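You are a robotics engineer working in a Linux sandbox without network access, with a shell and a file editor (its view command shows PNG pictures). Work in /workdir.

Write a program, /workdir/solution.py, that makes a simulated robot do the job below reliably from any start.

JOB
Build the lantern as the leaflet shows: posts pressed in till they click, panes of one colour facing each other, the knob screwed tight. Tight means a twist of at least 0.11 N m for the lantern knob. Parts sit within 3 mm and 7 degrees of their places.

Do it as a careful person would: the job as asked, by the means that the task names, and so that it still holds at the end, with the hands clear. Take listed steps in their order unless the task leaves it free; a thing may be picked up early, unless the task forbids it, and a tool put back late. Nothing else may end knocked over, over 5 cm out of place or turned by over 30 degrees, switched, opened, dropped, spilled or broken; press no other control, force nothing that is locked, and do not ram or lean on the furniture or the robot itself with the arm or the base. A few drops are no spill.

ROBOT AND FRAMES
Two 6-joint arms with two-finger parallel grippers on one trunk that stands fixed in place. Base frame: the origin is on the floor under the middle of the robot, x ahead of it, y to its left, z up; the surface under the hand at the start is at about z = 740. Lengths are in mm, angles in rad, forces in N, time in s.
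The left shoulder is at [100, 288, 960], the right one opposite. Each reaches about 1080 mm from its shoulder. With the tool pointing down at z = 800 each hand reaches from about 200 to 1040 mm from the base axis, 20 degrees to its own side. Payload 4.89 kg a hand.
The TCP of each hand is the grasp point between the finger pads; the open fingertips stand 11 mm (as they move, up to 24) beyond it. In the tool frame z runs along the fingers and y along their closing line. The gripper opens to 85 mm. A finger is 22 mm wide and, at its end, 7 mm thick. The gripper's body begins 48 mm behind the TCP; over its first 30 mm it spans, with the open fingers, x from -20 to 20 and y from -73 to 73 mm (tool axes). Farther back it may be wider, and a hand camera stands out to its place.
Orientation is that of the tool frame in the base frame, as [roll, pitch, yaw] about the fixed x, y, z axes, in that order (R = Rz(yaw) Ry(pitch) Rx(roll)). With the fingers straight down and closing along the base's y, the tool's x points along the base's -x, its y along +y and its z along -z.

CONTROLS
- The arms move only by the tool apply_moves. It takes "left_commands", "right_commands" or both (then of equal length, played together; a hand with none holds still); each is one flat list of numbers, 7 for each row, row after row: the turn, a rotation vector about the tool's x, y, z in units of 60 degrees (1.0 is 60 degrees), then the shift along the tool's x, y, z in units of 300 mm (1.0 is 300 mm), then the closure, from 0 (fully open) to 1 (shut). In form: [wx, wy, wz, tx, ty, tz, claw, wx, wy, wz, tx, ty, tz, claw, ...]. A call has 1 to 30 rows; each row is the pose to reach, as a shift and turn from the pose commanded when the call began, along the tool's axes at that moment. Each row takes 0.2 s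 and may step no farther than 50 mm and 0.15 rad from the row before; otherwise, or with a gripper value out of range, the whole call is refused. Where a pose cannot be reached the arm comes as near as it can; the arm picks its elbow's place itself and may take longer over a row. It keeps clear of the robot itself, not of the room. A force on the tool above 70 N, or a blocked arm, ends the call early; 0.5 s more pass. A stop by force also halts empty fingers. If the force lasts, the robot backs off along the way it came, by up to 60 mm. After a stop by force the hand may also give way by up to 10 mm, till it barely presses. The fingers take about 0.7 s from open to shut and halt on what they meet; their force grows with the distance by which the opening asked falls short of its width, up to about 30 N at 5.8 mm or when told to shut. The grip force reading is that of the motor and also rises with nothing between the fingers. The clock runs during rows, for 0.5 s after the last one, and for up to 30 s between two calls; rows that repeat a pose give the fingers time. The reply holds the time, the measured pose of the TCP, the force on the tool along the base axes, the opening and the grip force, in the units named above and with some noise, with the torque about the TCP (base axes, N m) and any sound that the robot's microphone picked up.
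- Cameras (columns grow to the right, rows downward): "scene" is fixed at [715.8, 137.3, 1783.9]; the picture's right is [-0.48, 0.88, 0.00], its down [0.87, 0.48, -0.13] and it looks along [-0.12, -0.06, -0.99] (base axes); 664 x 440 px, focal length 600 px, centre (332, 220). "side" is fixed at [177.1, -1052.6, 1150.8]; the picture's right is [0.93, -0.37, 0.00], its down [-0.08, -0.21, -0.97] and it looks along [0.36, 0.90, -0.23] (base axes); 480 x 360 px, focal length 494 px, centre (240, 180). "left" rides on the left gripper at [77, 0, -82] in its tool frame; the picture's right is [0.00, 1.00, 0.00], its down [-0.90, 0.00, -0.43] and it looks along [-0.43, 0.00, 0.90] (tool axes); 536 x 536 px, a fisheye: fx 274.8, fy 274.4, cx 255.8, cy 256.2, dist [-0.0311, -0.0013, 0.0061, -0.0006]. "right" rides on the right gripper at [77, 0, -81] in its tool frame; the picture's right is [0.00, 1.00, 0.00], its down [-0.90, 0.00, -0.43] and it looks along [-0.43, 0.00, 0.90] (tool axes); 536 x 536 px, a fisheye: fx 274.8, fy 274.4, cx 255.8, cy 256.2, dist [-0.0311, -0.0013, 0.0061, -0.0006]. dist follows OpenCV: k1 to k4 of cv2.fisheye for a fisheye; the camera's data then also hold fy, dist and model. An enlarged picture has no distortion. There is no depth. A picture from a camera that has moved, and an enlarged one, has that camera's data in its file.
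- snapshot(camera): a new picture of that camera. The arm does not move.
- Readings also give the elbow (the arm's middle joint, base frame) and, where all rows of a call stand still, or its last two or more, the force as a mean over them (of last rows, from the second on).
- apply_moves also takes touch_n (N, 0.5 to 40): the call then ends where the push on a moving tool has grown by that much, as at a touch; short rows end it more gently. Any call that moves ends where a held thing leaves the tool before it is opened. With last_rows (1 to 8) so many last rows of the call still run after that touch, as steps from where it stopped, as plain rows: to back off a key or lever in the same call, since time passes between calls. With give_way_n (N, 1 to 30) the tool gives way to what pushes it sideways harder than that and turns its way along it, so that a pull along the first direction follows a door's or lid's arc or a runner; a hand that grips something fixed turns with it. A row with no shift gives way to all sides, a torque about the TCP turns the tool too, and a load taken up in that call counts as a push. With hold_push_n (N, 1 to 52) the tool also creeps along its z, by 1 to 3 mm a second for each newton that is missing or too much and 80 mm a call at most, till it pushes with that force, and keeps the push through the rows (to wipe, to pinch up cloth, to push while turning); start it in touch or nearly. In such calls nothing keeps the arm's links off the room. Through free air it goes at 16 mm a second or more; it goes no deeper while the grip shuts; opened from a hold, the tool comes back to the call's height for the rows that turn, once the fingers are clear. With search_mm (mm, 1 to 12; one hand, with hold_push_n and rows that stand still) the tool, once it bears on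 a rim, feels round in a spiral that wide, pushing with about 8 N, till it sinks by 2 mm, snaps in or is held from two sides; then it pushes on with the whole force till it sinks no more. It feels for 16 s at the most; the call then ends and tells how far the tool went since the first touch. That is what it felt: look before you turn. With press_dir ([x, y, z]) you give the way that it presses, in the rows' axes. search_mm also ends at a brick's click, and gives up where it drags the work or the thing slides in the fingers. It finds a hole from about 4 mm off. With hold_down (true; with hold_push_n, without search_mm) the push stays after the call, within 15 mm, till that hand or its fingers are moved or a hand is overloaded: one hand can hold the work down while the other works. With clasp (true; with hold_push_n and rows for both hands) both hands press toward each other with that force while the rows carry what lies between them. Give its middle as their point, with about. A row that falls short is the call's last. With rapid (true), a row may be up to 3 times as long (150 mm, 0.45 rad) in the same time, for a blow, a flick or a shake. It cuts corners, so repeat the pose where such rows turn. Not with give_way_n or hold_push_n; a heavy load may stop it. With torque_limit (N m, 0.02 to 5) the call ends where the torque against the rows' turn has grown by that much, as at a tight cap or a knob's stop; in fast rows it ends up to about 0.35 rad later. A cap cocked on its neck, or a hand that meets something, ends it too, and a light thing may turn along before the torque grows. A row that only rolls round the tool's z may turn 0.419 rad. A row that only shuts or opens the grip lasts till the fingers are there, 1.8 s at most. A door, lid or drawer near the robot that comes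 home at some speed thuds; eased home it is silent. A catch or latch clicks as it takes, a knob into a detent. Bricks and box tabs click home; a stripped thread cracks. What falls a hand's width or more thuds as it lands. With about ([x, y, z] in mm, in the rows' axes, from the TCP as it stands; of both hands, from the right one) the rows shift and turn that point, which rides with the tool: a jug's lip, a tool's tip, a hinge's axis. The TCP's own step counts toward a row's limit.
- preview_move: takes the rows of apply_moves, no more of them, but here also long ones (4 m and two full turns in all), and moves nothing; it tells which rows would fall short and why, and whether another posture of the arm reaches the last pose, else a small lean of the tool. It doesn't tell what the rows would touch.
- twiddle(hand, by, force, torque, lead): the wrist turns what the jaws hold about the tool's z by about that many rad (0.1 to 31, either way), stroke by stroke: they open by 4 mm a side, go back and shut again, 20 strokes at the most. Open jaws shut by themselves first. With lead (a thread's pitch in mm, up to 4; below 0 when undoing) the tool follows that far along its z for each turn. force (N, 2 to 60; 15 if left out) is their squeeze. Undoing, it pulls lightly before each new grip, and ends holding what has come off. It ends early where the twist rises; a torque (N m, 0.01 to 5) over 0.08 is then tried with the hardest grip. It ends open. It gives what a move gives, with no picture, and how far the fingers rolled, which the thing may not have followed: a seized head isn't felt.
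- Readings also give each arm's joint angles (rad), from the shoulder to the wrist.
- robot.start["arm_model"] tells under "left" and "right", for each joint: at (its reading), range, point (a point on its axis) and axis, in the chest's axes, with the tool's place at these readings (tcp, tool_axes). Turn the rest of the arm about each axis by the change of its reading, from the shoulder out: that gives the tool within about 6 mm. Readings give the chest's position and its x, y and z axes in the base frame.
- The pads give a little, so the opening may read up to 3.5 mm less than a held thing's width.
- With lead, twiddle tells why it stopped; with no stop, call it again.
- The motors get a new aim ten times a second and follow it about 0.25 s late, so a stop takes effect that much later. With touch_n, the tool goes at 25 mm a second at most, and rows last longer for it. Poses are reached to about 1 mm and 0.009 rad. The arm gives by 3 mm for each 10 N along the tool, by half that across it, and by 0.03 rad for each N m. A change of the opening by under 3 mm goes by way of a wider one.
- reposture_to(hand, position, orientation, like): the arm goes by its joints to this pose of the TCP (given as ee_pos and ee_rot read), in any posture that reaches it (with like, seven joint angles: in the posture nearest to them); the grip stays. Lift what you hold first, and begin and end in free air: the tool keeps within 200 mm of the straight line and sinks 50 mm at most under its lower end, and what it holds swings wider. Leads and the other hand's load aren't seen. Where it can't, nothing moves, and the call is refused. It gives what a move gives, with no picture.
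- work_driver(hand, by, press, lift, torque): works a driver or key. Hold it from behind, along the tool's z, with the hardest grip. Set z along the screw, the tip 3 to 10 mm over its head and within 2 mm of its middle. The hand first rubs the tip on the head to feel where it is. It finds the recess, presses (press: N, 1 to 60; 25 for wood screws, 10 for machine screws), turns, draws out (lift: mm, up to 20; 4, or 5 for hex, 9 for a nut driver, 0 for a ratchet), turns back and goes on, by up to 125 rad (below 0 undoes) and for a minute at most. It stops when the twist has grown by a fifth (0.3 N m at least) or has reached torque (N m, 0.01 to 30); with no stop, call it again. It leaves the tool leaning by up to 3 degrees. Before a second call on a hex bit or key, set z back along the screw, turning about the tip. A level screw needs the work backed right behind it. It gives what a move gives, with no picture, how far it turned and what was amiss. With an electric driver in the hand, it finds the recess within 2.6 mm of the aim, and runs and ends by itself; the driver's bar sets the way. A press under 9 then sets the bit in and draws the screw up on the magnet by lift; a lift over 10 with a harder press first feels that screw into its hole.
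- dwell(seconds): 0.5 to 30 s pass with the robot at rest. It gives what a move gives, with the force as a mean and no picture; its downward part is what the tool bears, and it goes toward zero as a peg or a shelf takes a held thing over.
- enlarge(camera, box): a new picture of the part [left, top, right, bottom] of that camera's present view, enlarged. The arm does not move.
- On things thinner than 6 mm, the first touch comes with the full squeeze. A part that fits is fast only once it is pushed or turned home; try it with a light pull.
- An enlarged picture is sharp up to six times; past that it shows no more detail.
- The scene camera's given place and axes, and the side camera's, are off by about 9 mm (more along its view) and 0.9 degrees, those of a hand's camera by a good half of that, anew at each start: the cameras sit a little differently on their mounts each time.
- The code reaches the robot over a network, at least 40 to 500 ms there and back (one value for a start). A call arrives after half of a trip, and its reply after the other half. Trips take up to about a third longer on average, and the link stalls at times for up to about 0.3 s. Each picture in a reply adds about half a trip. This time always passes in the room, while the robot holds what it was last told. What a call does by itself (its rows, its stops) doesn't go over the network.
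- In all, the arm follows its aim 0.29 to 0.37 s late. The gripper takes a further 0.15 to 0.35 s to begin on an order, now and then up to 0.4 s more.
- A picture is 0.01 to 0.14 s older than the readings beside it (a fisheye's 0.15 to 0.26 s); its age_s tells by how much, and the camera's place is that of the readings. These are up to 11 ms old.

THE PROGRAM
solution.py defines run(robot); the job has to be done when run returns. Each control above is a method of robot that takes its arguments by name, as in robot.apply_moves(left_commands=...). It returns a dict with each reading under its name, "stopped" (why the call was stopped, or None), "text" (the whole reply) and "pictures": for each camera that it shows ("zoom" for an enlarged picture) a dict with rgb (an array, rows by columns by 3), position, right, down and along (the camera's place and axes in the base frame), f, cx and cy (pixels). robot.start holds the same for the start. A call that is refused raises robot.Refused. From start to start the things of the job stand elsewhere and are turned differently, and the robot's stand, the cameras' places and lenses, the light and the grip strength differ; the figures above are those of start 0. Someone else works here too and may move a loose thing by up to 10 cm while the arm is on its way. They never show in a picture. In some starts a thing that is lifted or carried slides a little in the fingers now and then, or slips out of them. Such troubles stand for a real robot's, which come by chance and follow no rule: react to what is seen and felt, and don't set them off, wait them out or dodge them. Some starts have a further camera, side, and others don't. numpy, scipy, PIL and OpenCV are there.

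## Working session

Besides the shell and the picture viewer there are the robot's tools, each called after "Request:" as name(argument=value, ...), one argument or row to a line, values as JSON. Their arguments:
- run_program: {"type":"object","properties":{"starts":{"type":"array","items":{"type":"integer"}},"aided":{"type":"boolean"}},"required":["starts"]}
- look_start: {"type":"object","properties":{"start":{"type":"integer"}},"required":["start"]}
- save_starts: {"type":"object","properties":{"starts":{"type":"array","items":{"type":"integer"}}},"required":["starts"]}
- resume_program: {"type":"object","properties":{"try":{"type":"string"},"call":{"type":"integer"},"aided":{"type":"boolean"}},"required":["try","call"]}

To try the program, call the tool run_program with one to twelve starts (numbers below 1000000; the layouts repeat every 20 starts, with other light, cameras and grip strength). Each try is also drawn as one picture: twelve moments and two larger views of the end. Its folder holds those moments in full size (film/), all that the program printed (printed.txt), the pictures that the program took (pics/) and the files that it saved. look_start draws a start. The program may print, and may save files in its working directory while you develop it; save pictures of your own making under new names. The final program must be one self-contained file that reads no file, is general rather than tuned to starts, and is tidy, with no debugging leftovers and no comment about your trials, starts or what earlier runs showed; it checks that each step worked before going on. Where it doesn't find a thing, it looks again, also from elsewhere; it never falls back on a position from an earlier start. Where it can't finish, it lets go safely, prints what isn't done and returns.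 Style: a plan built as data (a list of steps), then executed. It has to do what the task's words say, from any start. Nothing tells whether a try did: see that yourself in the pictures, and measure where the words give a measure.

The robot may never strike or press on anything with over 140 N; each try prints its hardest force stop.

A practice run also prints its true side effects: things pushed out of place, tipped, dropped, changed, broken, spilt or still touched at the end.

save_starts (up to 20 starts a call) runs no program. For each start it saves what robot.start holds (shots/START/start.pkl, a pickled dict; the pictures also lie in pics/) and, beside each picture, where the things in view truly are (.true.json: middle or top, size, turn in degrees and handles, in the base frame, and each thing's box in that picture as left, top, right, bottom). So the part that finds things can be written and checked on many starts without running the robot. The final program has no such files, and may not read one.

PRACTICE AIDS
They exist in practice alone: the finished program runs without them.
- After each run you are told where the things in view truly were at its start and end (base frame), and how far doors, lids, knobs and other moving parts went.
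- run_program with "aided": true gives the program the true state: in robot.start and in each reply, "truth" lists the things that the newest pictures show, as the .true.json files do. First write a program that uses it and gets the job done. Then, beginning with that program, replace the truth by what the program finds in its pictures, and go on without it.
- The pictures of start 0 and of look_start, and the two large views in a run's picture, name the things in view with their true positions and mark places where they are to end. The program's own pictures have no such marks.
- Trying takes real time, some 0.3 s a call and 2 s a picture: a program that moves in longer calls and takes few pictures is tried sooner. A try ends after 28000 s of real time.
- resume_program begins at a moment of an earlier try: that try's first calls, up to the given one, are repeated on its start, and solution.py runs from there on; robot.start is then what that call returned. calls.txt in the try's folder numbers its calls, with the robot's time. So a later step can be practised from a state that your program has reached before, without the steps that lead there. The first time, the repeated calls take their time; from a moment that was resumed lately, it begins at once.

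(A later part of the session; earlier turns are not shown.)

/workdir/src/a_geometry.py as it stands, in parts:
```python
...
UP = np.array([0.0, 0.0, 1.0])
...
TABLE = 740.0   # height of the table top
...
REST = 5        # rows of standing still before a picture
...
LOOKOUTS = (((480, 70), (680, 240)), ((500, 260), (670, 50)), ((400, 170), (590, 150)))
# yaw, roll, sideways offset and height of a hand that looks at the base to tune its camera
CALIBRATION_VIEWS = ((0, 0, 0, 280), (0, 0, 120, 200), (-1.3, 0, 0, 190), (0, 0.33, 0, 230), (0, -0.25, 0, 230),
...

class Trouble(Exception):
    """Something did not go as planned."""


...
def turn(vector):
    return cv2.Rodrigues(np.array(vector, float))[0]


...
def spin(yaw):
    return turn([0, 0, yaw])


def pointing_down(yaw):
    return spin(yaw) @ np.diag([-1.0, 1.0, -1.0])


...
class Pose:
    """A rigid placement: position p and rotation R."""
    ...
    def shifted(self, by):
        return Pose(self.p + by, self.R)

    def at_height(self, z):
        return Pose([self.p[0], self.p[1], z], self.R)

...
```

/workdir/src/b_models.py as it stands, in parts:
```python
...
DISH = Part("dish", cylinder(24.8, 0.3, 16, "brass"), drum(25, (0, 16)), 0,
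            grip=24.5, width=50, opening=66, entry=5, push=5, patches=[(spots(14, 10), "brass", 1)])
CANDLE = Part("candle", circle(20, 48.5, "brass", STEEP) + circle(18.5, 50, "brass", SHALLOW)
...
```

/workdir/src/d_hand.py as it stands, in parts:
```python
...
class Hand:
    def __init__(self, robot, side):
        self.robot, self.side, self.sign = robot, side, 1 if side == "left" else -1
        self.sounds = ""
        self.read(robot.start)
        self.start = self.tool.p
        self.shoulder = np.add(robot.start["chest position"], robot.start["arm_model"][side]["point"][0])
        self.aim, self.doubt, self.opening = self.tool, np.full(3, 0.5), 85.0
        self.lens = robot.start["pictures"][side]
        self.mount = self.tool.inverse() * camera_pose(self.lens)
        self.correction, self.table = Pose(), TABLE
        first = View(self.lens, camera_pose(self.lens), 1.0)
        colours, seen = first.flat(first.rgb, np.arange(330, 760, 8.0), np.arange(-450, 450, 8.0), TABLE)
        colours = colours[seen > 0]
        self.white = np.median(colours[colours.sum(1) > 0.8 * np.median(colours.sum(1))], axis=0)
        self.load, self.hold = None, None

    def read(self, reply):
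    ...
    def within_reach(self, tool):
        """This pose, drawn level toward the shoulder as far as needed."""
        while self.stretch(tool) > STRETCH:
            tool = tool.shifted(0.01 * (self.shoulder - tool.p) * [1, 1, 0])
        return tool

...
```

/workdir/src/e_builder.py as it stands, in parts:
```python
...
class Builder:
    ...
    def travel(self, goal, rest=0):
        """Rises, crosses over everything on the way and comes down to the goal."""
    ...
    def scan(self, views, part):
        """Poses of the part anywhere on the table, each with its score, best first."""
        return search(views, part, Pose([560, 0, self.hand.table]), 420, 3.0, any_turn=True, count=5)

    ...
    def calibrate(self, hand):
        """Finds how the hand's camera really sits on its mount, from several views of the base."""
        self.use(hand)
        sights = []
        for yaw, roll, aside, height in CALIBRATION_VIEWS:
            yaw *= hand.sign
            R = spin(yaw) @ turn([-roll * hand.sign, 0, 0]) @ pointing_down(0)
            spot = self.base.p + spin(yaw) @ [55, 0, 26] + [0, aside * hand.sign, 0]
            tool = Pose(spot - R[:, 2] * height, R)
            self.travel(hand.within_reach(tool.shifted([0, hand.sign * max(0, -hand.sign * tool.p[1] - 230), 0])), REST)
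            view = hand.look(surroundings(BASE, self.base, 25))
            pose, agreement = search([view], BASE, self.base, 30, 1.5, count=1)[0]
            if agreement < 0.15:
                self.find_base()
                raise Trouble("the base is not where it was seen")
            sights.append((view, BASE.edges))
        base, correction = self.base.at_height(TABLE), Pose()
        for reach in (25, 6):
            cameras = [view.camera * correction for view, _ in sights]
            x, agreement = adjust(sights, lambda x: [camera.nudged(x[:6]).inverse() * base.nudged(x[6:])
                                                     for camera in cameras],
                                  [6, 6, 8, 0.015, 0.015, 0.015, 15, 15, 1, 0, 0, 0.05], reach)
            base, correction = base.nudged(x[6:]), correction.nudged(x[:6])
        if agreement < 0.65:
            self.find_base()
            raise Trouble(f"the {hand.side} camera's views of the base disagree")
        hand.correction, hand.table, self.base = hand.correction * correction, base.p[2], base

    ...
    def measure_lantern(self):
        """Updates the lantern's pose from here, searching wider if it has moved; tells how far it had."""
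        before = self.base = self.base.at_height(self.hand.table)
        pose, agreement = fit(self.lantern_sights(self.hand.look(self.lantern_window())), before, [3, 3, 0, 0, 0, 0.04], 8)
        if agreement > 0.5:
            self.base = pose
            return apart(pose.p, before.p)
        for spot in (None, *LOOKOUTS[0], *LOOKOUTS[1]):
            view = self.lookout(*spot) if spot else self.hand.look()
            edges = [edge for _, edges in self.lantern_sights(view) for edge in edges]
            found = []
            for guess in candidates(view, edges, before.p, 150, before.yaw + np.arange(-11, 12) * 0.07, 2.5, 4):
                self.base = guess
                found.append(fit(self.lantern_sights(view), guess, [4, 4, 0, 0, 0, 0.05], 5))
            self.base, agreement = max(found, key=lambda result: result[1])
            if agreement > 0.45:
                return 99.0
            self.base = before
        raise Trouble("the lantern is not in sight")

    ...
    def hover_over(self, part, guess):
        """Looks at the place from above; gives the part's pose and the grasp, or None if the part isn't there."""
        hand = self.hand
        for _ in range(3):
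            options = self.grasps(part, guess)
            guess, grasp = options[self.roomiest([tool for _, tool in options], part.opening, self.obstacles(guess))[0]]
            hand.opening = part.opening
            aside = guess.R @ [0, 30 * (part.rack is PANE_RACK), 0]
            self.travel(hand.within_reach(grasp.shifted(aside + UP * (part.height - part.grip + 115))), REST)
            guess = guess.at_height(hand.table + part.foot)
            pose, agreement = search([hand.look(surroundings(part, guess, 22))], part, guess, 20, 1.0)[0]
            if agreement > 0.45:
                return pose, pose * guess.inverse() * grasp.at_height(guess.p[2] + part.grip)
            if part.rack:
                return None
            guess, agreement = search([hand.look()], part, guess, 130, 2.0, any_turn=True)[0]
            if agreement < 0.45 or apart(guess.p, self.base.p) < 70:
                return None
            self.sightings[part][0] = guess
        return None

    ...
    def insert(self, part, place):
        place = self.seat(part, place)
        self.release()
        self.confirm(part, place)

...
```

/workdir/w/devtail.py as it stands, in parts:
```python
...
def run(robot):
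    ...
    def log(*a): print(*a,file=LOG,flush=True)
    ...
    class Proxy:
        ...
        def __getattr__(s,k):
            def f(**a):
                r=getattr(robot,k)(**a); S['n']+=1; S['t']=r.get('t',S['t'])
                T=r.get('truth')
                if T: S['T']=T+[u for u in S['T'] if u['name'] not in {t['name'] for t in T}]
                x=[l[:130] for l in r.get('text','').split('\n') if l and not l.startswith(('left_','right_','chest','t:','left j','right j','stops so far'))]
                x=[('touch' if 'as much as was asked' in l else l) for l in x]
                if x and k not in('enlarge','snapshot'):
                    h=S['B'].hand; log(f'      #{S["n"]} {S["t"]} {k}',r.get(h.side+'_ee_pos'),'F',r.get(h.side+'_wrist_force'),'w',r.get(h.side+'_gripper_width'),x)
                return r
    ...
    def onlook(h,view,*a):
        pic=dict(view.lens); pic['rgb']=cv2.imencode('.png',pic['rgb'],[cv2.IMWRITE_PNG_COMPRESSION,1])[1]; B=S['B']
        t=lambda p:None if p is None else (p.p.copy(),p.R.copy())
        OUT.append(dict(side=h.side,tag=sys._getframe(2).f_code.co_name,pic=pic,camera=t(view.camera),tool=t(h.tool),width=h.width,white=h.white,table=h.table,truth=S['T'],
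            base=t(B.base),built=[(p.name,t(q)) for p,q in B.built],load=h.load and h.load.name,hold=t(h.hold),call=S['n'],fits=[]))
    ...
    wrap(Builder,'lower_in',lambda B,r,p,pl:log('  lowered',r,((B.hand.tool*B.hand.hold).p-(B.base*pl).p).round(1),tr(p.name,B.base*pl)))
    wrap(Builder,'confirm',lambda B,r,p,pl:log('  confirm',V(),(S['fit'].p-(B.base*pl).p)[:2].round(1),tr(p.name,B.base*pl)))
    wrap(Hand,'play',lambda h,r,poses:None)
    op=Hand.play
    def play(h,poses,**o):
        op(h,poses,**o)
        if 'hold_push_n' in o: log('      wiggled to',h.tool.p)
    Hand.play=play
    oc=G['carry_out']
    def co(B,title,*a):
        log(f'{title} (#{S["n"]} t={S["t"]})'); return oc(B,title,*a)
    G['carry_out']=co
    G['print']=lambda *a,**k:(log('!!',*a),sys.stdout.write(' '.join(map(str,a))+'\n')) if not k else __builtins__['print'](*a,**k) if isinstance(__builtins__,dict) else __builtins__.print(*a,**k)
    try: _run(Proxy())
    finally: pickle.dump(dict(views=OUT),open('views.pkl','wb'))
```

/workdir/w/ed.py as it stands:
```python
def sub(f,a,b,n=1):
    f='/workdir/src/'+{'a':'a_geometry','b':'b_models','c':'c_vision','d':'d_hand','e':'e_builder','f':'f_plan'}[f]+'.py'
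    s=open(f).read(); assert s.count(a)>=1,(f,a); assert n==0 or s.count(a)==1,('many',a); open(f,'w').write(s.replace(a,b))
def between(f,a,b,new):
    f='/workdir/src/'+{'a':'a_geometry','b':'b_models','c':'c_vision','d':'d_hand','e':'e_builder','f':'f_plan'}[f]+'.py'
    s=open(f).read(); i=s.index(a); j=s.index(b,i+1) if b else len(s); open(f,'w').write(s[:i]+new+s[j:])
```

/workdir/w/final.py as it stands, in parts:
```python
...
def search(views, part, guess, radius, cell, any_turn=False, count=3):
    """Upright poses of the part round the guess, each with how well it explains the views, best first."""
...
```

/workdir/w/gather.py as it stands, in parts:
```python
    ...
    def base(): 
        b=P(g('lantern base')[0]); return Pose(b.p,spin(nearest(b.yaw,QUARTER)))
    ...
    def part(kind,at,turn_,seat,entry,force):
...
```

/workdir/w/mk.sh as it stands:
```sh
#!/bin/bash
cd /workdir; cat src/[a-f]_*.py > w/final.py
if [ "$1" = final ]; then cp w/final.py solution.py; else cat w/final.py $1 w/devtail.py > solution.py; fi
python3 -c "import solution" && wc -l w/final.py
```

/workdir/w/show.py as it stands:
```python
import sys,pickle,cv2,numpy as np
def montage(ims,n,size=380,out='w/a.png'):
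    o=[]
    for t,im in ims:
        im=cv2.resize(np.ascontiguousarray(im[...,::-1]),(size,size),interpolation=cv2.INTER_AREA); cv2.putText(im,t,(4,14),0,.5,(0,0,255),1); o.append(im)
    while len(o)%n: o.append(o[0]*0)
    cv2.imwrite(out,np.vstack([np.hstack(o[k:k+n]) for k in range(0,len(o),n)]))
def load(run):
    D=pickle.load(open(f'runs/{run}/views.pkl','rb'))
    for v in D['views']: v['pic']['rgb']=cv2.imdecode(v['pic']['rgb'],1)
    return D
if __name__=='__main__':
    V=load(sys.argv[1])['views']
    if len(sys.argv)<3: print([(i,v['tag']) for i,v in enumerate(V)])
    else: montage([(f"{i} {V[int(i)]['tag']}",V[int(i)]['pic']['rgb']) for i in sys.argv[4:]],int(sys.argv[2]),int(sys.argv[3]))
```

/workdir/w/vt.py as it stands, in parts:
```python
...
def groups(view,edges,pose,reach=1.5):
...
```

```bash
cd /workdir; sed -n '180,186p' runs/015_start42/calls.txt | cut -c1-260; grep -E "hold|lowered|confirm|took" runs/015_start42/log.txt | cut -c1-110 | head -40; python3 w/show.py 015_start42 3 450 53 54 56
```

```text
180 346.2 s apply_moves
181 346.5 s enlarge
182 347.1 s enlarge
183 348.8 s apply_moves
184 351.7 s apply_moves
185 352.8 s apply_moves
186 355.8 s apply_moves
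  took v18 q0.84 [558.0 32.5 739.0 y-20.1] w 26.8 hold [-1.22 0.00 32.7 r[0. 0. 0.]]
  hold v19 q0.63 [-1.35 0.25 33.2 r[-0. -0. -0.]] true(-2.4 +1.1 +1.5 y+17.1 t0)
  took v21 q0.86 [803.5 66.1 739.0 y40.1] w 49.3 hold [-0.16 0.00 25.0 r[0. 0. 0.]]
  hold v22 q0.98 [-0.86 0.33 25.5 r[-0.1  0.2  0. ]] true(-1.0 -0.0 +2.0 y+4.8 t0)
  hold v24 q0.74 [-1.13 0.27 26.4 r[-0.   0.7 -0. ]] true(-1.2 +0.2 +0.2 y+4.8 t4)
  lowered True [ 0.8 -0.2  0.8] true(-0.4 +0.0 +1.0 y+5.0 t4)
  confirm v26 q0.84 [0.2 0.3] true(-0.0 -0.2 +1.0 y+4.0 t0)
  took v28 q0.72 [516.0 169.8 739.0 y-20.1] w 39.6 hold [-0.52 0.00 37.8 r[0. 0. 0.]]
  hold v29 q0.72 [-0.55 0.26 38.1 r[-0. -0.  0.]] true(-0.2 -0.6 +1.6 y-8.9 t0)
  hold v31 q0.67 [-1.93 0.40 38.6 r[-0.1 -1.2  0. ]] true(-1.5 -0.3 +1.8 y-9.0 t0)
  lowered True [ 1.6  0.2 -0.8] true(-0.5 +0.0 +1.0 y-9.0 t0)
  confirm v33 q0.86 [-1.6 -0.6] true(-1.2 +0.1 +1.0 y-9.1 t0)
  took v35 q0.84 [664.5 163.6 746.0 y-6.2] w 15.9 hold [-0.55 0.00 88.4 r[0. 0. 0.]]
  hold v36 q0.89 [1.28 0.27 89.1 r[0.  1.2 0. ]] true(+1.4 -0.2 +2.2 y-0.3 t0)
  lowered True [-0.2  0.5 -1.1] true(-0.4 -0.0 +1.0 y-0.1 t0)
  confirm v39 q0.96 [-0.2  0.4] true(-0.4 +0.1 +1.0 y-0.0 t0)
  took v41 q0.84 [710.0 158.8 746.0 y-6.2] w 16.2 hold [0.96 0.00 87.4 r[0. 0. 0.]]
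  hold v42 q0.91 [3.01 0.38 87.9 r[-0.1  1.4  0. ]] true(+1.4 -0.6 +1.5 y+0.3 t0)
  lowered True [-0.3  0.2 -0.4] true(-0.2 -0.3 +1.0 y-0.0 t0)
  confirm v45 q0.93 [-0.  0.] true(-0.3 -0.5 +1.0 y-0.3 t0)
  took v47 q0.85 [755.7 154.0 746.0 y-6.2] w 15.9 hold [-0.02 0.00 87.5 r[0. 0. 0.]]
  hold v48 q0.90 [0.72 0.14 87.6 r[0.1 0.5 0. ]] true(+0.1 +0.2 +1.7 y-0.1 t0)
  lowered True [-0.3  0.   0. ] true(-0.0 -0.1 +1.0 y-0.1 t0)
  confirm v51 q0.87 [-0.   0.2] true(+0.3 -0.1 +1.0 y-0.3 t0)
  took v53 q0.86 [801.7 149.0 746.0 y-6.2] w 16.0 hold [0.04 0.00 87.8 r[0. 0. 0.]]
```

View /workdir/w/a.png

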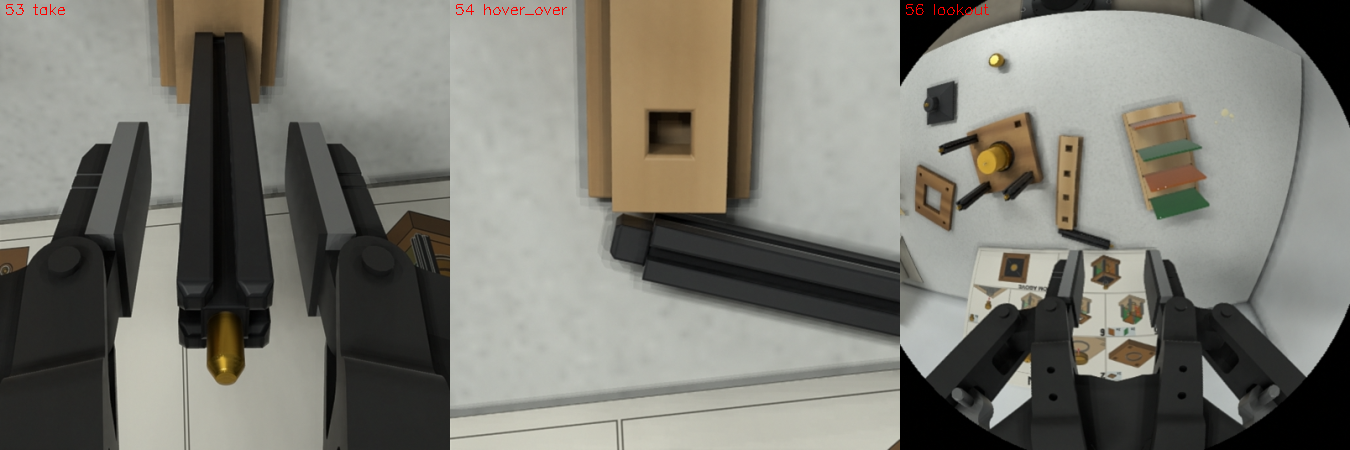

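```bash
cd /workdir; python3 - <<'E'
import sys,re; sys.path.insert(0,'w')
from ed import *
between('a','# yaw, roll, sideways','\n\nclass Trouble','''# yaw, sideways offset and height of a hand that looks at the base to tune its camera
CALIBRATION_VIEWS = ((0, 0, 290), (0, 120, 200), (-1.3, 0, 190), (0, 0, 130), (1.3, 0, 220))
''')
sub('d','self.correction, self.table = Pose(), TABLE','self.correction = Pose()')
sub('e','''        for yaw, roll, aside, height in CALIBRATION_VIEWS:
            yaw *= hand.sign
            R = spin(yaw) @ turn([-roll * hand.sign, 0, 0]) @ pointing_down(0)
            spot = self.base.p + spin(yaw) @ [55, 0, 26] + [0, aside * hand.sign, 0]
            tool = Pose(spot - R[:, 2] * height, R)
            self.travel(hand.within_reach(tool.shifted([0, hand.sign * max(0, -hand.sign * tool.p[1] - 230), 0])), REST)
''','''        for yaw, aside, height in CALIBRATION_VIEWS:
            spot = self.base.p + spin(yaw * hand.sign) @ [0.25 * height, aside * hand.sign, 26 + height]
            spot[1] = hand.sign * max(hand.sign * spot[1], -260)
            tallest = 0 if height > 150 else 60
            self.travel(hand.within_reach(Pose(spot + tallest * UP, pointing_down(yaw * hand.sign))), REST)
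''')
sub('e','''            tallest = 0 if height > 150 else 60
            self.travel(hand.within_reach(Pose(spot + tallest * UP, ''','''            self.travel(hand.within_reach(Pose(spot, ''')
sub('a','(0, 0, 130)','(0, 0, 160)')
sub('e','base, correction = self.base.at_height(TABLE), Pose()','base, correction = self.base, Pose()')
sub('e','15, 15, 1, 0, 0, 0.05]','15, 15, 0, 0, 0, 0.05]')
sub('e','hand.correction, hand.table, self.base = hand.correction * correction, base.p[2], base','hand.correction, self.base = hand.correction * correction, base')
sub('e','Pose([560, 0, self.hand.table])','Pose([560, 0, TABLE])')
sub('e','before = self.base = self.base.at_height(self.hand.table)','before = self.base')
sub('e','            guess = guess.at_height(hand.table + part.foot)\n','')
sub('e','grasp.at_height(guess.p[2] + part.grip)','grasp')
sub('b','grip=24.5, width=50','grip=27, width=50')
sub('b','grip=88','grip=76')
sub('b','grip=78','grip=68')
E
grep -n "\.table" src/*; sed -i 's/,table=h.table//' w/devtail.py
python3 - <<'E'
s=open('/workdir/w/devtail.py').read()
s=s.replace("x=[('touch' if","x=[l[:100] for l in x]; x=[('touch' if")
s=s.replace("    oc=G['carry_out']","""    ot=robot.twiddle
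    def tw(s,**a):
        r=ot(**a); S['n']+=1; h=S['B'].hand
        log(f'      #{S["n"]} twiddle',r.get(h.side+'_ee_pos'),r.get(h.side+'_ee_rot'),'T',r.get(h.side+'_ft_torque'),'w',r.get(h.side+'_gripper_width'),r.get('stopped'),[l for l in r['text'].split('\\n') if l and not l.startswith(('left_','right_','chest','t:','left j','right j','stops so far'))])
        return r
    Proxy.twiddle=tw
    oc=G['carry_out']""")
open('/workdir/w/devtail.py','w').write(s)
E
w/mk.sh
```

```text
1096 w/final.py
```

Request:
run_program(
  starts=[40,41,43,45,47,52,57,58],
  aided=true,
)

```text
start 40: the program ran to its end; ended at 673 s after 312 calls; force stops 0; side effects: none; picture: runs/016_start40/film.png
truly, at the start (base frame, mm): lantern base middle [663.0, 15.0, 755.0], turned -5.0 degrees; candle dish middle [485.0, 212.0, 748.0], turned -102.0 degrees; beeswax candle middle [478.0, 70.0, 769.0], turned -143.0 degrees; orange pane middle [602.0, 303.0, 794.0], turned -77.0 degrees; orange pane middle [691.0, 324.0, 794.0], turned -77.0 degrees; green pane middle [646.0, 314.0, 794.0], turned -77.0 degrees; green pane middle [736.0, 335.0, 794.0], turned -77.0 degrees; lantern frame middle [648.0, -160.0, 746.0], turned -25.0 degrees; lantern hood middle [482.0, -75.0, 769.0], turned 62.0 degrees; lantern post middle [612.0, 152.0, 806.0], turned -82.0 degrees; lantern post middle [658.0, 158.0, 806.0], turned -82.0 degrees; lantern post middle [703.0, 165.0, 806.0], turned -82.0 degrees; lantern post middle [749.0, 171.0, 806.0], turned -82.0 degrees; lantern knob middle [731.0, -291.0, 754.0], turned 136.0 degrees; pane holder middle [669.0, 319.0, 752.0], turned 13.0 degrees; carousel vane middle [586.0, -373.0, 763.0], turned 90.0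 degrees
truly, at the end (base frame, mm): lantern base middle [660.0, 15.0, 755.0], turned -5.0 degrees; candle dish middle [660.0, 16.0, 774.0], turned -127.0 degrees; beeswax candle middle [660.0, 15.0, 799.0], turned -168.0 degrees; orange pane middle [708.0, 11.0, 815.0], turned -95.0 degrees; orange pane middle [612.0, 20.0, 815.0], turned -95.0 degrees; green pane middle [656.0, -32.0, 815.0], turned -5.0 degrees; green pane middle [664.0, 63.0, 815.0], turned -5.0 degrees; lantern frame middle [660.0, 15.0, 873.0], turned -94.0 degrees; lantern hood middle [660.0, 15.0, 900.0], turned 87.0 degrees; lantern post middle [704.0, -37.0, 816.0], turned -95.0 degrees; lantern post middle [712.0, 59.0, 816.0], turned -95.0 degrees; lantern post middle [608.0, -28.0, 816.0], turned -95.0 degrees; lantern post middle [617.0, 67.0, 816.0], turned -95.0 degrees; lantern knob middle [660.0, 15.0, 933.0], turned 173.0 degrees; carousel vane middle [538.0, -373.0, 763.0], turned 90.0 degrees; carousel vane middle [586.0, -373.0, 763.0], turned 90.0 degrees
The lantern is built.

start 41: the program ran to its end; ended at 734 s after 300 calls; force stops 0; side effects: none; picture: runs/016_start41/film.png
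truly, at the start (base frame, mm): lantern base middle [598.0, 111.0, 755.0], turned 77.0 degrees; candle dish middle [741.0, 114.0, 748.0], turned 38.0 degrees; beeswax candle middle [466.0, 155.0, 769.0], turned -125.0 degrees; orange pane middle [545.0, 396.0, 794.0], turned -104.0 degrees; orange pane middle [634.0, 374.0, 794.0], turned -104.0 degrees; green pane middle [589.0, 385.0, 794.0], turned -104.0 degrees; green pane middle [679.0, 363.0, 794.0], turned -104.0 degrees; lantern frame middle [751.0, -125.0, 746.0], turned 69.0 degrees; lantern hood middle [496.0, -81.0, 769.0], turned -120.0 degrees; lantern post middle [508.0, 257.0, 806.0], turned -99.0 degrees; lantern post middle [554.0, 250.0, 806.0], turned -99.0 degrees; lantern post middle [599.0, 242.0, 806.0], turned -99.0 degrees; lantern post middle [645.0, 235.0, 806.0], turned -99.0 degrees; lantern knob middle [486.0, -216.0, 754.0], turned -50.0 degrees; pane holder middle [612.0, 380.0, 752.0], turned -14.0 degrees; post holder middle [577.0, 246.0, 748.0], turned -9.0 degrees
truly, at the end (base frame, mm): lantern base middle [598.0, 112.0, 755.0], turned 64.0 degrees; candle dish middle [597.0, 111.0, 774.0], turned 13.0 degrees; beeswax candle middle [597.0, 112.0, 799.0], turned -130.0 degrees; orange pane middle [554.0, 132.0, 815.0], turned -116.0 degrees; orange pane middle [641.0, 90.0, 815.0], turned -115.0 degrees; green pane middle [576.0, 68.0, 815.0], turned 154.0 degrees; green pane middle [619.0, 155.0, 815.0], turned 154.0 degrees; lantern frame middle [598.0, 111.0, 873.0], turned 65.0 degrees; lantern hood middle [598.0, 111.0, 900.0], turned -114.0 degrees; lantern post middle [620.0, 48.0, 816.0], turned -115.0 degrees; lantern post middle [662.0, 134.0, 816.0], turned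 -115.0 degrees; lantern post middle [534.0, 89.0, 816.0], turned -116.0 degrees; lantern post middle [575.0, 176.0, 816.0], turned -115.0 degrees; lantern knob middle [598.0, 111.0, 933.0], turned -49.0 degrees; carousel vane middle [538.0, -323.0, 763.0], turned 90.0 degrees; carousel vane middle [586.0, -323.0, 763.0], turned 90.0 degrees
The lantern is built.

start 43: the program ran to its end; ended at 817 s after 309 calls; force stops 0; side effects: none; picture: runs/016_start43/film.png
truly, at the start (base frame, mm): lantern base middle [729.0, 74.0, 755.0], turned 25.0 degrees; candle dish middle [564.0, 122.0, 748.0], turned -12.0 degrees; beeswax candle middle [484.0, 169.0, 769.0], turned 112.0 degrees; orange pane middle [597.0, 326.0, 794.0], turned -54.0 degrees; orange pane middle [672.0, 380.0, 794.0], turned -54.0 degrees; green pane middle [634.0, 353.0, 794.0], turned -54.0 degrees; green pane middle [709.0, 406.0, 794.0], turned -54.0 degrees; lantern frame middle [669.0, -185.0, 746.0], turned 98.0 degrees; lantern hood middle [496.0, -24.0, 769.0], turned -15.0 degrees; lantern post middle [599.0, 234.0, 806.0], turned -90.0 degrees; lantern post middle [645.0, 234.0, 806.0], turned -90.0 degrees; lantern post middle [691.0, 234.0, 806.0], turned -90.0 degrees; lantern post middle [737.0, 234.0, 806.0], turned -90.0 degrees; lantern knob middle [497.0, -178.0, 754.0], turned 142.0 degrees; pane holder middle [653.0, 366.0, 752.0], turned 36.0 degrees; carousel vane middle [538.0, -323.0, 763.0], turned 90.0 degrees
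truly, at the end (base frame, mm): lantern base middle [727.0, 75.0, 755.0], turned 26.0 degrees; candle dish middle [726.0, 75.0, 774.0], turned 35.0 degrees; beeswax candle middle [725.0, 75.0, 799.0], turned 157.0 degrees; orange pane middle [770.0, 96.0, 815.0], turned -64.0 degrees; orange pane middle [684.0, 55.0, 815.0], turned -64.0 degrees; green pane middle [747.0, 31.0, 815.0], turned 26.0 degrees; green pane middle [705.0, 118.0, 815.0], turned 26.0 degrees; lantern frame middle [726.0, 75.0, 873.0], turned -155.0 degrees; lantern hood middle [726.0, 75.0, 900.0], turned 26.0 degrees; lantern post middle [791.0, 52.0, 816.0], turned -64.0 degrees; lantern post middle [749.0, 139.0, 816.0], turned -64.0 degrees; lantern post middle [704.0, 11.0, 816.0], turned -64.0 degrees; lantern post middle [662.0, 98.0, 816.0], turned -64.0 degrees; lantern knob middle [726.0, 75.0, 933.0], turned -173.0 degrees; carousel vane middle [538.0, -323.0, 763.0], turned 90.0 degrees; carousel vane middle [586.0, -323.0, 763.0], turned 90.0 degrees
screw the knob tight: the knob is not between the fingers
The lantern is built.

start 45: the program ran to its end; ended at 747 s after 325 calls; force stops 0; side effects: none; picture: runs/016_start45/film.png
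truly, at the start (base frame, mm): lantern base middle [627.0, 36.0, 755.0], turned 56.0 degrees; candle dish middle [385.0, 124.0, 748.0], turned -89.0 degrees; beeswax candle middle [407.0, -282.0, 769.0], turned -101.0 degrees; orange pane middle [383.0, 317.0, 794.0], turned -90.0 degrees; orange pane middle [475.0, 318.0, 794.0], turned -90.0 degrees; green pane middle [429.0, 318.0, 794.0], turned -90.0 degrees; green pane middle [521.0, 318.0, 794.0], turned -90.0 degrees; lantern frame middle [632.0, -232.0, 746.0], turned 87.0 degrees; lantern hood middle [476.0, -128.0, 769.0], turned -121.0 degrees; lantern post middle [551.0, 201.0, 806.0], turned -97.0 degrees; lantern post middle [597.0, 195.0, 806.0], turned -97.0 degrees; lantern post middle [643.0, 190.0, 806.0], turned -97.0 degrees; lantern post middle [688.0, 184.0, 806.0], turned -97.0 degrees; lantern knob middle [575.0, -99.0, 754.0], turned -33.0 degrees; pane holder middle [452.0, 318.0, 752.0], turned 0.0 degrees; post holder middle [620.0, 193.0, 748.0], turned -7.0 degrees
truly, at the end (base frame, mm): lantern base middle [627.0, 36.0, 755.0], turned 56.0 degrees; candle dish middle [627.0, 36.0, 774.0], turned -104.0 degrees; beeswax candle middle [627.0, 35.0, 799.0], turned -114.0 degrees; orange pane middle [588.0, 62.0, 815.0], turned 56.0 degrees; orange pane middle [667.0, 8.0, 815.0], turned 56.0 degrees; green pane middle [600.0, -3.0, 815.0], turned -34.0 degrees; green pane middle [654.0, 75.0, 815.0], turned -34.0 degrees; lantern frame middle [627.0, 36.0, 873.0], turned 146.0 degrees; lantern hood middle [627.0, 36.0, 900.0], turned -123.0 degrees; lantern post middle [640.0, -31.0, 816.0], turned -124.0 degrees; lantern post middle [694.0, 48.0, 816.0], turned -124.0 degrees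; lantern post middle [561.0, 23.0, 816.0], turned -124.0 degrees; lantern post middle [615.0, 102.0, 816.0], turned -124.0 degrees; lantern knob middle [627.0, 36.0, 933.0], turned -79.0 degrees; carousel vane middle [486.0, -373.0, 763.0], turned 90.0 degrees; carousel vane middle [438.0, -373.0, 763.0], turned 90.0 degrees
stand the candle in the dish: the candle is not between the fingers
The lantern is built.

start 47: the program ran to its end; ended at 699 s after 322 calls; force stops 0; side effects: none; picture: runs/016_start47/film.png
truly, at the start (base frame, mm): lantern base middle [339.0, 250.0, 755.0], turned 96.0 degrees; candle dish middle [530.0, -56.0, 748.0], turned 59.0 degrees; beeswax candle middle [374.0, -62.0, 769.0], turned -47.0 degrees; orange pane middle [476.0, 218.0, 794.0], turned -80.0 degrees; orange pane middle [566.0, 235.0, 794.0], turned -80.0 degrees; green pane middle [521.0, 227.0, 794.0], turned -80.0 degrees; green pane middle [611.0, 243.0, 794.0], turned -80.0 degrees; lantern frame middle [617.0, -223.0, 746.0], turned 166.0 degrees; lantern hood middle [367.0, -174.0, 769.0], turned -61.0 degrees; lantern post middle [505.0, 70.0, 806.0], turned -74.0 degrees; lantern post middle [549.0, 83.0, 806.0], turned -74.0 degrees; lantern post middle [593.0, 96.0, 806.0], turned -74.0 degrees; lantern post middle [637.0, 109.0, 806.0], turned -74.0 degrees; lantern knob middle [477.0, -248.0, 754.0], turned 29.0 degrees; post holder middle [571.0, 90.0, 748.0], turned 16.0 degrees; lantern leaflet middle [831.0, -8.0, 873.0], turned -89.0 degrees
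truly, at the end (base frame, mm): lantern base middle [335.0, 250.0, 755.0], turned 96.0 degrees; candle dish middle [335.0, 250.0, 774.0], turned 86.0 degrees; beeswax candle middle [335.0, 250.0, 799.0], turned -2.0 degrees; orange pane middle [287.0, 246.0, 815.0], turned -84.0 degrees; orange pane middle [382.0, 255.0, 815.0], turned -84.0 degrees; green pane middle [340.0, 202.0, 815.0], turned 6.0 degrees; green pane middle [330.0, 298.0, 815.0], turned 6.0 degrees; lantern frame middle [335.0, 250.0, 873.0], turned -174.0 degrees; lantern hood middle [335.0, 250.0, 900.0], turned 8.0 degrees; lantern post middle [388.0, 207.0, 816.0], turned -84.0 degrees; lantern post middle [378.0, 303.0, 816.0], turned -84.0 degrees; lantern post middle [292.0, 197.0, 816.0], turned -85.0 degrees; lantern post middle [282.0, 293.0, 816.0], turned -84.0 degrees; lantern knob middle [335.0, 250.0, 933.0], turned 58.0 degrees; carousel vane middle [484.0, -423.0, 763.0], turned 90.0 degrees; carousel vane middle [436.0, -423.0, 763.0], turned 90.0 degrees
The lantern is built.

start 52: the program ran to its end; ended at 765 s after 332 calls; force stops 0; side effects: none; picture: runs/016_start52/film.png
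truly, at the start (base frame, mm): lantern base middle [478.0, -74.0, 755.0], turned 80.0 degrees; candle dish middle [316.0, 42.0, 748.0], turned 24.0 degrees; beeswax candle middle [597.0, -116.0, 769.0], turned 81.0 degrees; orange pane middle [468.0, 238.0, 794.0], turned -109.0 degrees; orange pane middle [555.0, 208.0, 794.0], turned -109.0 degrees; green pane middle [511.0, 223.0, 794.0], turned -109.0 degrees; green pane middle [598.0, 194.0, 794.0], turned -109.0 degrees; lantern frame middle [526.0, -272.0, 746.0], turned 36.0 degrees; lantern hood middle [358.0, -353.0, 769.0], turned 168.0 degrees; lantern post middle [518.0, 59.0, 806.0], turned -94.0 degrees; lantern post middle [564.0, 55.0, 806.0], turned -94.0 degrees; lantern post middle [610.0, 52.0, 806.0], turned -94.0 degrees; lantern post middle [656.0, 48.0, 806.0], turned -94.0 degrees; lantern knob middle [340.0, -58.0, 754.0], turned -156.0 degrees; lantern leaflet middle [800.0, -128.0, 873.0], turned -88.0 degrees; pane holder middle [533.0, 216.0, 752.0], turned -19.0 degrees
truly, at the end (base frame, mm): lantern base middle [477.0, -74.0, 755.0], turned 78.0 degrees; candle dish middle [478.0, -73.0, 774.0], turned -8.0 degrees; beeswax candle middle [478.0, -73.0, 799.0], turned 49.0 degrees; orange pane middle [525.0, -83.0, 815.0], turned 78.0 degrees; orange pane middle [431.0, -64.0, 815.0], turned 78.0 degrees; green pane middle [467.0, -121.0, 815.0], turned 168.0 degrees; green pane middle [487.0, -26.0, 815.0], turned 168.0 degrees; lantern frame middle [477.0, -74.0, 873.0], turned -11.0 degrees; lantern hood middle [477.0, -74.0, 900.0], turned 170.0 degrees; lantern post middle [514.0, -131.0, 816.0], turned -102.0 degrees; lantern post middle [534.0, -37.0, 816.0], turned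 -102.0 degrees; lantern post middle [420.0, -111.0, 816.0], turned -102.0 degrees; lantern post middle [440.0, -17.0, 816.0], turned -101.0 degrees; lantern knob middle [477.0, -74.0, 933.0], turned 177.0 degrees; carousel vane middle [484.0, -473.0, 763.0], turned 90.0 degrees; carousel vane middle [436.0, -473.0, 763.0], turned 90.0 degrees
The lantern is built.

start 57: the program ran to its end; ended at 689 s after 436 calls; force stops 0; side effects: none; picture: runs/016_start57/film.png
truly, at the start (base frame, mm): lantern base middle [628.0, -55.0, 755.0], turned -92.0 degrees; candle dish middle [814.0, -93.0, 748.0], turned -125.0 degrees; beeswax candle middle [518.0, 102.0, 769.0], turned -99.0 degrees; orange pane middle [635.0, 207.0, 794.0], turned -72.0 degrees; orange pane middle [722.0, 235.0, 794.0], turned -72.0 degrees; green pane middle [678.0, 221.0, 794.0], turned -72.0 degrees; green pane middle [766.0, 249.0, 794.0], turned -72.0 degrees; lantern frame middle [744.0, -280.0, 746.0], turned 65.0 degrees; lantern hood middle [473.0, -71.0, 769.0], turned -7.0 degrees; lantern post middle [630.0, 79.0, 806.0], turned -98.0 degrees; lantern post middle [676.0, 72.0, 806.0], turned -98.0 degrees; lantern post middle [721.0, 66.0, 806.0], turned -98.0 degrees; lantern post middle [767.0, 59.0, 806.0], turned -98.0 degrees; lantern knob middle [465.0, -351.0, 754.0], turned 66.0 degrees; pane holder middle [700.0, 228.0, 752.0], turned 18.0 degrees; post holder middle [699.0, 69.0, 748.0], turned -8.0 degrees
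truly, at the end (base frame, mm): lantern base middle [627.0, -56.0, 755.0], turned -92.0 degrees; candle dish middle [628.0, -56.0, 774.0], turned -126.0 degrees; beeswax candle middle [627.0, -56.0, 799.0], turned -121.0 degrees; orange pane middle [676.0, -57.0, 815.0], turned -92.0 degrees; orange pane middle [580.0, -54.0, 815.0], turned -92.0 degrees; green pane middle [626.0, -104.0, 815.0], turned -2.0 degrees; green pane middle [630.0, -9.0, 895.0], turned -4.0 degrees; lantern frame middle [744.0, -280.0, 746.0], turned 65.0 degrees; lantern hood middle [473.0, -71.0, 769.0], turned -7.0 degrees; lantern post middle [674.0, -105.0, 816.0], turned -92.0 degrees; lantern post middle [677.0, -9.0, 816.0], turned -92.0 degrees; lantern post middle [578.0, -102.0, 816.0], turned -92.0 degrees; lantern post middle [581.0, -6.0, 816.0], turned -92.0 degrees; lantern knob middle [465.0, -351.0, 754.0], turned 66.0 degrees; carousel vane middle [538.0, -473.0, 763.0], turned 90.0 degrees; carousel vane middle [586.0, -473.0, 763.0], turned 90.0 degrees
slide in the second green pane, facing it: the green pane does not sit in its place
slide in the second green pane, facing it: the green pane is not in sight
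slide in the second green pane, facing it: the green pane is not in sight
slide in the second green pane, facing it: the green pane is not in sight
Not done: slide in the second green pane, facing it; lay the frame on the posts; set the hood into the frame; screw the knob tight

start 58: the program ran to its end; ended at 683 s after 313 calls; force stops 0; side effects: none; picture: runs/016_start58/film.png
truly, at the start (base frame, mm): lantern base middle [343.0, -87.0, 755.0], turned -4.0 degrees; candle dish middle [402.0, 145.0, 748.0], turned -47.0 degrees; beeswax candle middle [305.0, -213.0, 769.0], turned 133.0 degrees; orange pane middle [501.0, 182.0, 794.0], turned -68.0 degrees; orange pane middle [586.0, 217.0, 794.0], turned -68.0 degrees; green pane middle [544.0, 199.0, 794.0], turned -68.0 degrees; green pane middle [629.0, 234.0, 794.0], turned -68.0 degrees; lantern frame middle [681.0, -306.0, 746.0], turned -167.0 degrees; lantern hood middle [371.0, -338.0, 769.0], turned 33.0 degrees; lantern post middle [471.0, -7.0, 806.0], turned -114.0 degrees; lantern post middle [513.0, -26.0, 806.0], turned -114.0 degrees; lantern post middle [555.0, -45.0, 806.0], turned -114.0 degrees; lantern post middle [597.0, -64.0, 806.0], turned -114.0 degrees; lantern knob middle [486.0, -139.0, 754.0], turned -112.0 degrees; post holder middle [534.0, -36.0, 748.0], turned -24.0 degrees; pane holder middle [565.0, 208.0, 752.0], turned 22.0 degrees
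truly, at the end (base frame, mm): lantern base middle [341.0, -87.0, 755.0], turned -6.0 degrees; candle dish middle [341.0, -86.0, 774.0], turned -73.0 degrees; beeswax candle middle [341.0, -86.0, 799.0], turned 107.0 degrees; orange pane middle [389.0, -91.0, 815.0], turned -96.0 degrees; orange pane middle [293.0, -82.0, 815.0], turned -95.0 degrees; green pane middle [336.0, -135.0, 815.0], turned -5.0 degrees; green pane middle [346.0, -39.0, 815.0], turned -6.0 degrees; lantern frame middle [341.0, -87.0, 873.0], turned 174.0 degrees; lantern hood middle [341.0, -87.0, 900.0], turned -5.0 degrees; lantern post middle [385.0, -139.0, 816.0], turned -96.0 degrees; lantern post middle [394.0, -44.0, 816.0], turned -95.0 degrees; lantern post middle [289.0, -130.0, 816.0], turned -95.0 degrees; lantern post middle [298.0, -34.0, 816.0], turned -95.0 degrees; lantern knob middle [341.0, -87.0, 933.0], turned -153.0 degrees; carousel vane middle [484.0, -473.0, 763.0], turned 90.0 degrees; carousel vane middle [532.0, -473.0, 763.0], turned 90.0 degrees
The lantern is built.
```

```bash
cd /workdir; grep -A12 "second green pane, facing it (" runs/016_start57/log.txt | cut -c1-150; echo; grep -h twiddle runs/016_start41/log.txt | cut -c1-400; grep -B3 -A4 "not between" runs/016_start4[35]/log.txt -h | cut -c1-130
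cat > w/slides.py <<'E'
import sys,re,glob
for f in sorted(sum([glob.glob(f'runs/{a}*/log.txt') for a in sys.argv[1:]],[])):
    o=[]; step=''
    for l in open(f):
        if not l.startswith((' ','!')): step=' '.join(l.split(' (')[0].replace(', facing it','').split()[-3:]); 
        m=re.search(r'hold (?:v\d+ q\S+ )?\[(\S+) (\S+) (\S+) ',l)
        if m:
            z=float(m[3])
            if 'took' not in l and abs(z-z0)>2.5: o.append(f'{step}:{z-z0:+.0f}')
            z0=z
        if 'wiggled' in l: o.append(f'(wig {step.split()[-1]})')
        if l.startswith('!!') and 'built' not in l and 'Not done' not in l: o.append('!'+l.split(': ')[-1].strip())
    print(f[5:-8],*o,sep=' | ')
E
python3 w/slides.py 015_start42 016
```

```text
slide in the second green pane, facing it (#226 t=369.5)
  look left v69 q0.65 [769.3 254.0 745.0 y-72.3] true(-1.3 -4.0 +0.0 y+0.3 t2)
  took v70 q0.36 [769.1 253.9 745.0 y-72.3] w 2.7 hold [0.54 0.00 67.1 r[0. 0. 0.]]
  hold v71 q0.53 [3.03 0.08 112.2 r[-0.   1.2  0. ]] true(+6.1 +0.2 +45.1 y-0.1 t0)
  lantern v72 q0.85 [627.4 -55.5 740.0 y-1.8] moved 0.2 true(-0.4 -0.5 +0.0 y-0.2 t0)
      #240 395.0 apply_moves [630.3, -7.6, 941.5] F [-0.8, -0.2, 1.2] w 2.7 ['touch']
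  hold v73 q0.62 [2.20 0.08 110.5 r[ 0.   0.9 -0. ]] true(+3.6 +0.2 +42.8 y-0.1 t1)
      wiggled to [630.4  -8.  941.1]
      #245 403.7 apply_moves [630.3, -8.0, 941.0] F [1.2, 0.4, 1.2] w 2.7 ['touch']
  hold v74 q0.65 [3.20 0.08 112.5 r[ 0.   1.3 -0. ]] true(+4.3 +0.0 +44.3 y-0.1 t1)
      wiggled to [630.8  -8.5 940.7]
      #249 412.4 apply_moves [630.9, -8.0, 940.5] F [-0.4, 0.8, 0.5] w 2.7 ['touch']
  hold v75 q0.66 [3.60 0.08 113.3 r[ 0.   1.5 -0. ]] true(+4.3 -0.5 +44.6 y+0.0 t2)

      #292 twiddle [597.2, 110.8, 955.7] [3.127, 0.0, 0.124] T [-0.02, -0.02, -0.02] w 39.2 None ['fingers rolled: 18.5', 'strokes: 7']
      #293 twiddle [597.2, 111.3, 955.7] [3.134, 0.007, 0.131] T [0.0, -0.05, 0.02] w 39.2 None ['fingers rolled: 15.708', 'strokes: 6']
      #294 twiddle [597.4, 111.2, 955.4] [-3.136, -0.005, 2.723] T [0.02, -0.04, 0.02] w 40.5 the twist at the wrist rose to the torque asked for ['fingers rolled: 3.578', 'strokes: 4', 'stopped: the twist at the wrist rose to the torque asked for']
  confirm v88 q0.94 [0.3 0.5] true(-0.7 -0.4 +0.0 y+0.3 t0)
screw the knob tight (#273 t=591.6)
  look left v89 q0.92 [497.9 -178.4 740.0 y-20.1] true(-0.9 +0.4 +0.0 y-17.9 t0)
!! screw the knob tight: the knob is not between the fingers
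  look left v93 q0.93 [530.4 -134.9 740.0 y-20.1] true(-0.4 -0.1 +0.0 y-19.9 t0)
  took v94 q0.91 [530.9 -135.0 740.0 y-20.1] w 26.9 hold [-0.90 0.00 32.5 r[0. 0. 0.]]
  hold v95 q0.90 [-1.16 0.07 33.1 r[-0.  -0.1 -0. ]] true(-2.1 -0.9 +0.5 y-19.7 t0)
  lantern v96 q0.83 [727.4 75.1 740.0 y25.8] moved 0.4 true(-0.4 -0.1 +0.0 y+0.2 t0)
--
  confirm v20 q0.80 [0.3 0.3] true(-0.5 +0.6 +0.0 y+21.3 t0)
stand the candle in the dish (#66 t=123.2)
  look left v21 q0.96 [407.2 -281.9 740.0 y-20.1] true(-0.2 -0.1 +0.0 y+9.1 t0)
!! stand the candle in the dish: the candle is not between the fingers
  look left v25 q0.95 [383.4 -212.5 740.0 y-20.1] true(+0.6 +0.5 +0.0 y+10.1 t0)
  took v26 q0.79 [384.0 -212.3 740.0 y-20.1] w 39.2 hold [0.29 0.00 37.9 r[0. 0. 0.]]
  hold v27 q0.70 [0.08 -0.11 38.5 r[ 0.  -0.2 -0. ]] true(-1.1 +0.1 +0.6 y+10.2 t0)
  lantern v28 q0.94 [627.3 35.5 740.0 y-34.3] moved 0.2 true(-0.3 +0.5 +0.0 y+0.3 t0)
015_start42 | (wig dish) | !the post slipped out of the fingers | !the post is not in sight | !the post is not in sight | !the post is not in sight
016_start40 | the second post:+27 | the third post:+4 | (wig post) | first orange pane:+36 | second orange pane:+5 | first green pane:+5 | first green pane:+12 | (wig pane) | second green pane:+5 | on the posts:+5
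016_start41 | (wig pane) | (wig pane)
016_start43 | (wig ring) | the third post:+5 | (wig post) | first orange pane:+3 | second orange pane:+4 | first green pane:+4 | second green pane:+5 | !the knob is not between the fingers
016_start45 | !the candle is not between the fingers | second orange pane:+4 | second green pane:+4
016_start47 | (wig ring) | (wig dish) | second orange pane:+5 | (wig pane) | first green pane:+6 | second green pane:+7 | (wig pane)
016_start52 | the fourth post:+4 | first green pane:+3 | second green pane:+4 | (wig pane)
016_start57 | second green pane:+45 | (wig pane) | (wig pane) | second green pane:+32 | second green pane:-3 | (wig pane) | (wig pane) | second green pane:+38 | !the green pane does not sit in its place | !the green pane is not in sight | !the green pane is not in sight | !the green pane is not in sight
016_start58 | (wig pane) | first green pane:+3 | second green pane:+3
```

```bash
cd /workdir; cat > w/errs.py <<'E'
import sys,re,glob,collections,numpy as np
E=collections.defaultdict(list)
for f in sorted(sum([glob.glob(f'runs/{a}*/log.txt') for a in sys.argv[1:]],[])):
    low=False
    for l in open(f):
        if not l.startswith((' ','!')):
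            part=next((k for k in ('knob','hood','frame','pane','post','candle','dish') if k in l),''); low=False
        if 'took' in l: low=False
        m=re.search(r'^  (look|hold|lantern|confirm)\b.*?v(\d+) q(\S+).*true\((\S+) (\S+) (\S+) y(\S+) t',l)
        if m:
            k=m[1]+('2' if m[1]=='hold' and low else '')
            E[k,part].append((f[5:-8]+':'+m[2],*[float(x) for x in m.groups()[2:]]))
            if m[1]=='hold': low=True
for k in sorted(E):
    a=np.array([e[1:] for e in E[k]]); d=np.hypot(a[:,1],a[:,2])
    bad=[f'{e[0][9:]}(q{e[1]} {x:.1f} z{e[4]:+.0f})' for e,x in zip(E[k],d) if x>2.0 or abs(e[4])>3]
    print(*k,len(a),'q min %.2f med %.2f'%(a[:,0].min(),np.median(a[:,0])),'xy med %.1f'%np.median(d),'z med %+.1f'%np.median(a[:,3]),len(bad),*bad[:4])
E
python3 w/errs.py 016; python3 w/show.py 016_start57 4 400 69 70 71 73
```

```text
confirm candle 8 q min 0.76 med 0.79 xy med 1.1 z med +0.0 0
confirm dish 8 q min 0.79 med 0.83 xy med 0.8 z med +0.0 1 58:20(q0.83 2.3 z+0)
confirm frame 7 q min 0.55 med 0.64 xy med 0.9 z med +0.0 0
confirm hood 7 q min 0.65 med 0.82 xy med 0.9 z med +0.0 0
confirm knob 7 q min 0.93 med 0.94 xy med 0.5 z med +0.0 0
confirm pane 31 q min 0.45 med 0.57 xy med 0.6 z med +0.0 0
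confirm post 32 q min 0.70 med 0.82 xy med 0.6 z med +0.0 0
hold candle 8 q min 0.58 med 0.68 xy med 0.8 z med +0.4 0
hold dish 8 q min 0.89 med 0.97 xy med 0.8 z med +0.5 0
hold frame 7 q min 0.55 med 0.68 xy med 0.8 z med +0.3 1 40:80(q0.64 2.2 z+0)
hold hood 7 q min 0.72 med 0.78 xy med 1.0 z med +0.1 2 45:87(q0.83 2.0 z-0) 58:84(q0.83 2.9 z+0)
hold knob 9 q min 0.41 med 0.59 xy med 1.4 z med +0.8 2 41:91(q0.72 2.0 z-0) 43:95(q0.9 2.3 z+0)
hold pane 32 q min 0.33 med 0.56 xy med 0.8 z med +3.1 17 40:54(q0.5 2.9 z+35) 40:66(q0.63 1.1 z+5) 40:73(q0.64 0.7 z+5) 43:55(q0.33 0.7 z+3)
hold post 32 q min 0.74 med 0.92 xy med 0.8 z med +0.4 3 40:35(q0.89 3.2 z+2) 40:41(q0.74 1.3 z+4) 52:50(q0.76 2.2 z+4)
hold2 candle 1 q min 0.68 med 0.68 xy med 1.9 z med +1.2 0
hold2 dish 2 q min 0.67 med 0.74 xy med 1.2 z med -0.6 0
hold2 pane 16 q min 0.10 med 0.49 xy med 2.3 z med +29.8 12 40:68(q0.63 1.0 z+17) 47:64(q0.33 2.3 z+3) 47:77(q0.61 2.9 z+5) 52:76(q0.61 2.2 z+2)
hold2 post 2 q min 0.76 med 0.84 xy med 0.6 z med +3.2 1 43:44(q0.93 0.4 z+5)
lantern candle 16 q min 0.80 med 0.94 xy med 0.8 z med +0.0 1 47:25(q0.8 2.1 z+0)
lantern dish 16 q min 0.79 med 0.94 xy med 0.9 z med +0.0 0
lantern frame 14 q min 0.62 med 0.72 xy med 0.6 z med +0.0 1 58:80(q0.79 2.1 z+0)
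lantern hood 14 q min 0.68 med 0.85 xy med 0.8 z med +0.0 1 58:85(q0.94 2.1 z+0)
lantern knob 14 q min 0.57 med 0.67 xy med 0.7 z med +0.0 0
lantern pane 66 q min 0.63 med 0.83 xy med 0.5 z med +0.0 0
lantern post 64 q min 0.73 med 0.87 xy med 0.8 z med +0.0 0
look candle 9 q min 0.92 med 0.95 xy med 0.8 z med +0.0 1 57:21(q0.95 2.1 z+0)
look dish 8 q min 0.95 med 0.98 xy med 0.7 z med +0.0 0
look frame 7 q min 0.64 med 0.75 xy med 0.9 z med +0.0 0
look hood 7 q min 0.87 med 0.88 xy med 0.5 z med +0.0 0
look knob 10 q min 0.88 med 0.95 xy med 0.8 z med +0.0 0
look pane 32 q min 0.64 med 0.81 xy med 0.4 z med +0.0 1 57:69(q0.65 4.2 z+0)
look post 32 q min 0.69 med 0.77 xy med 0.7 z med +0.0 0
```

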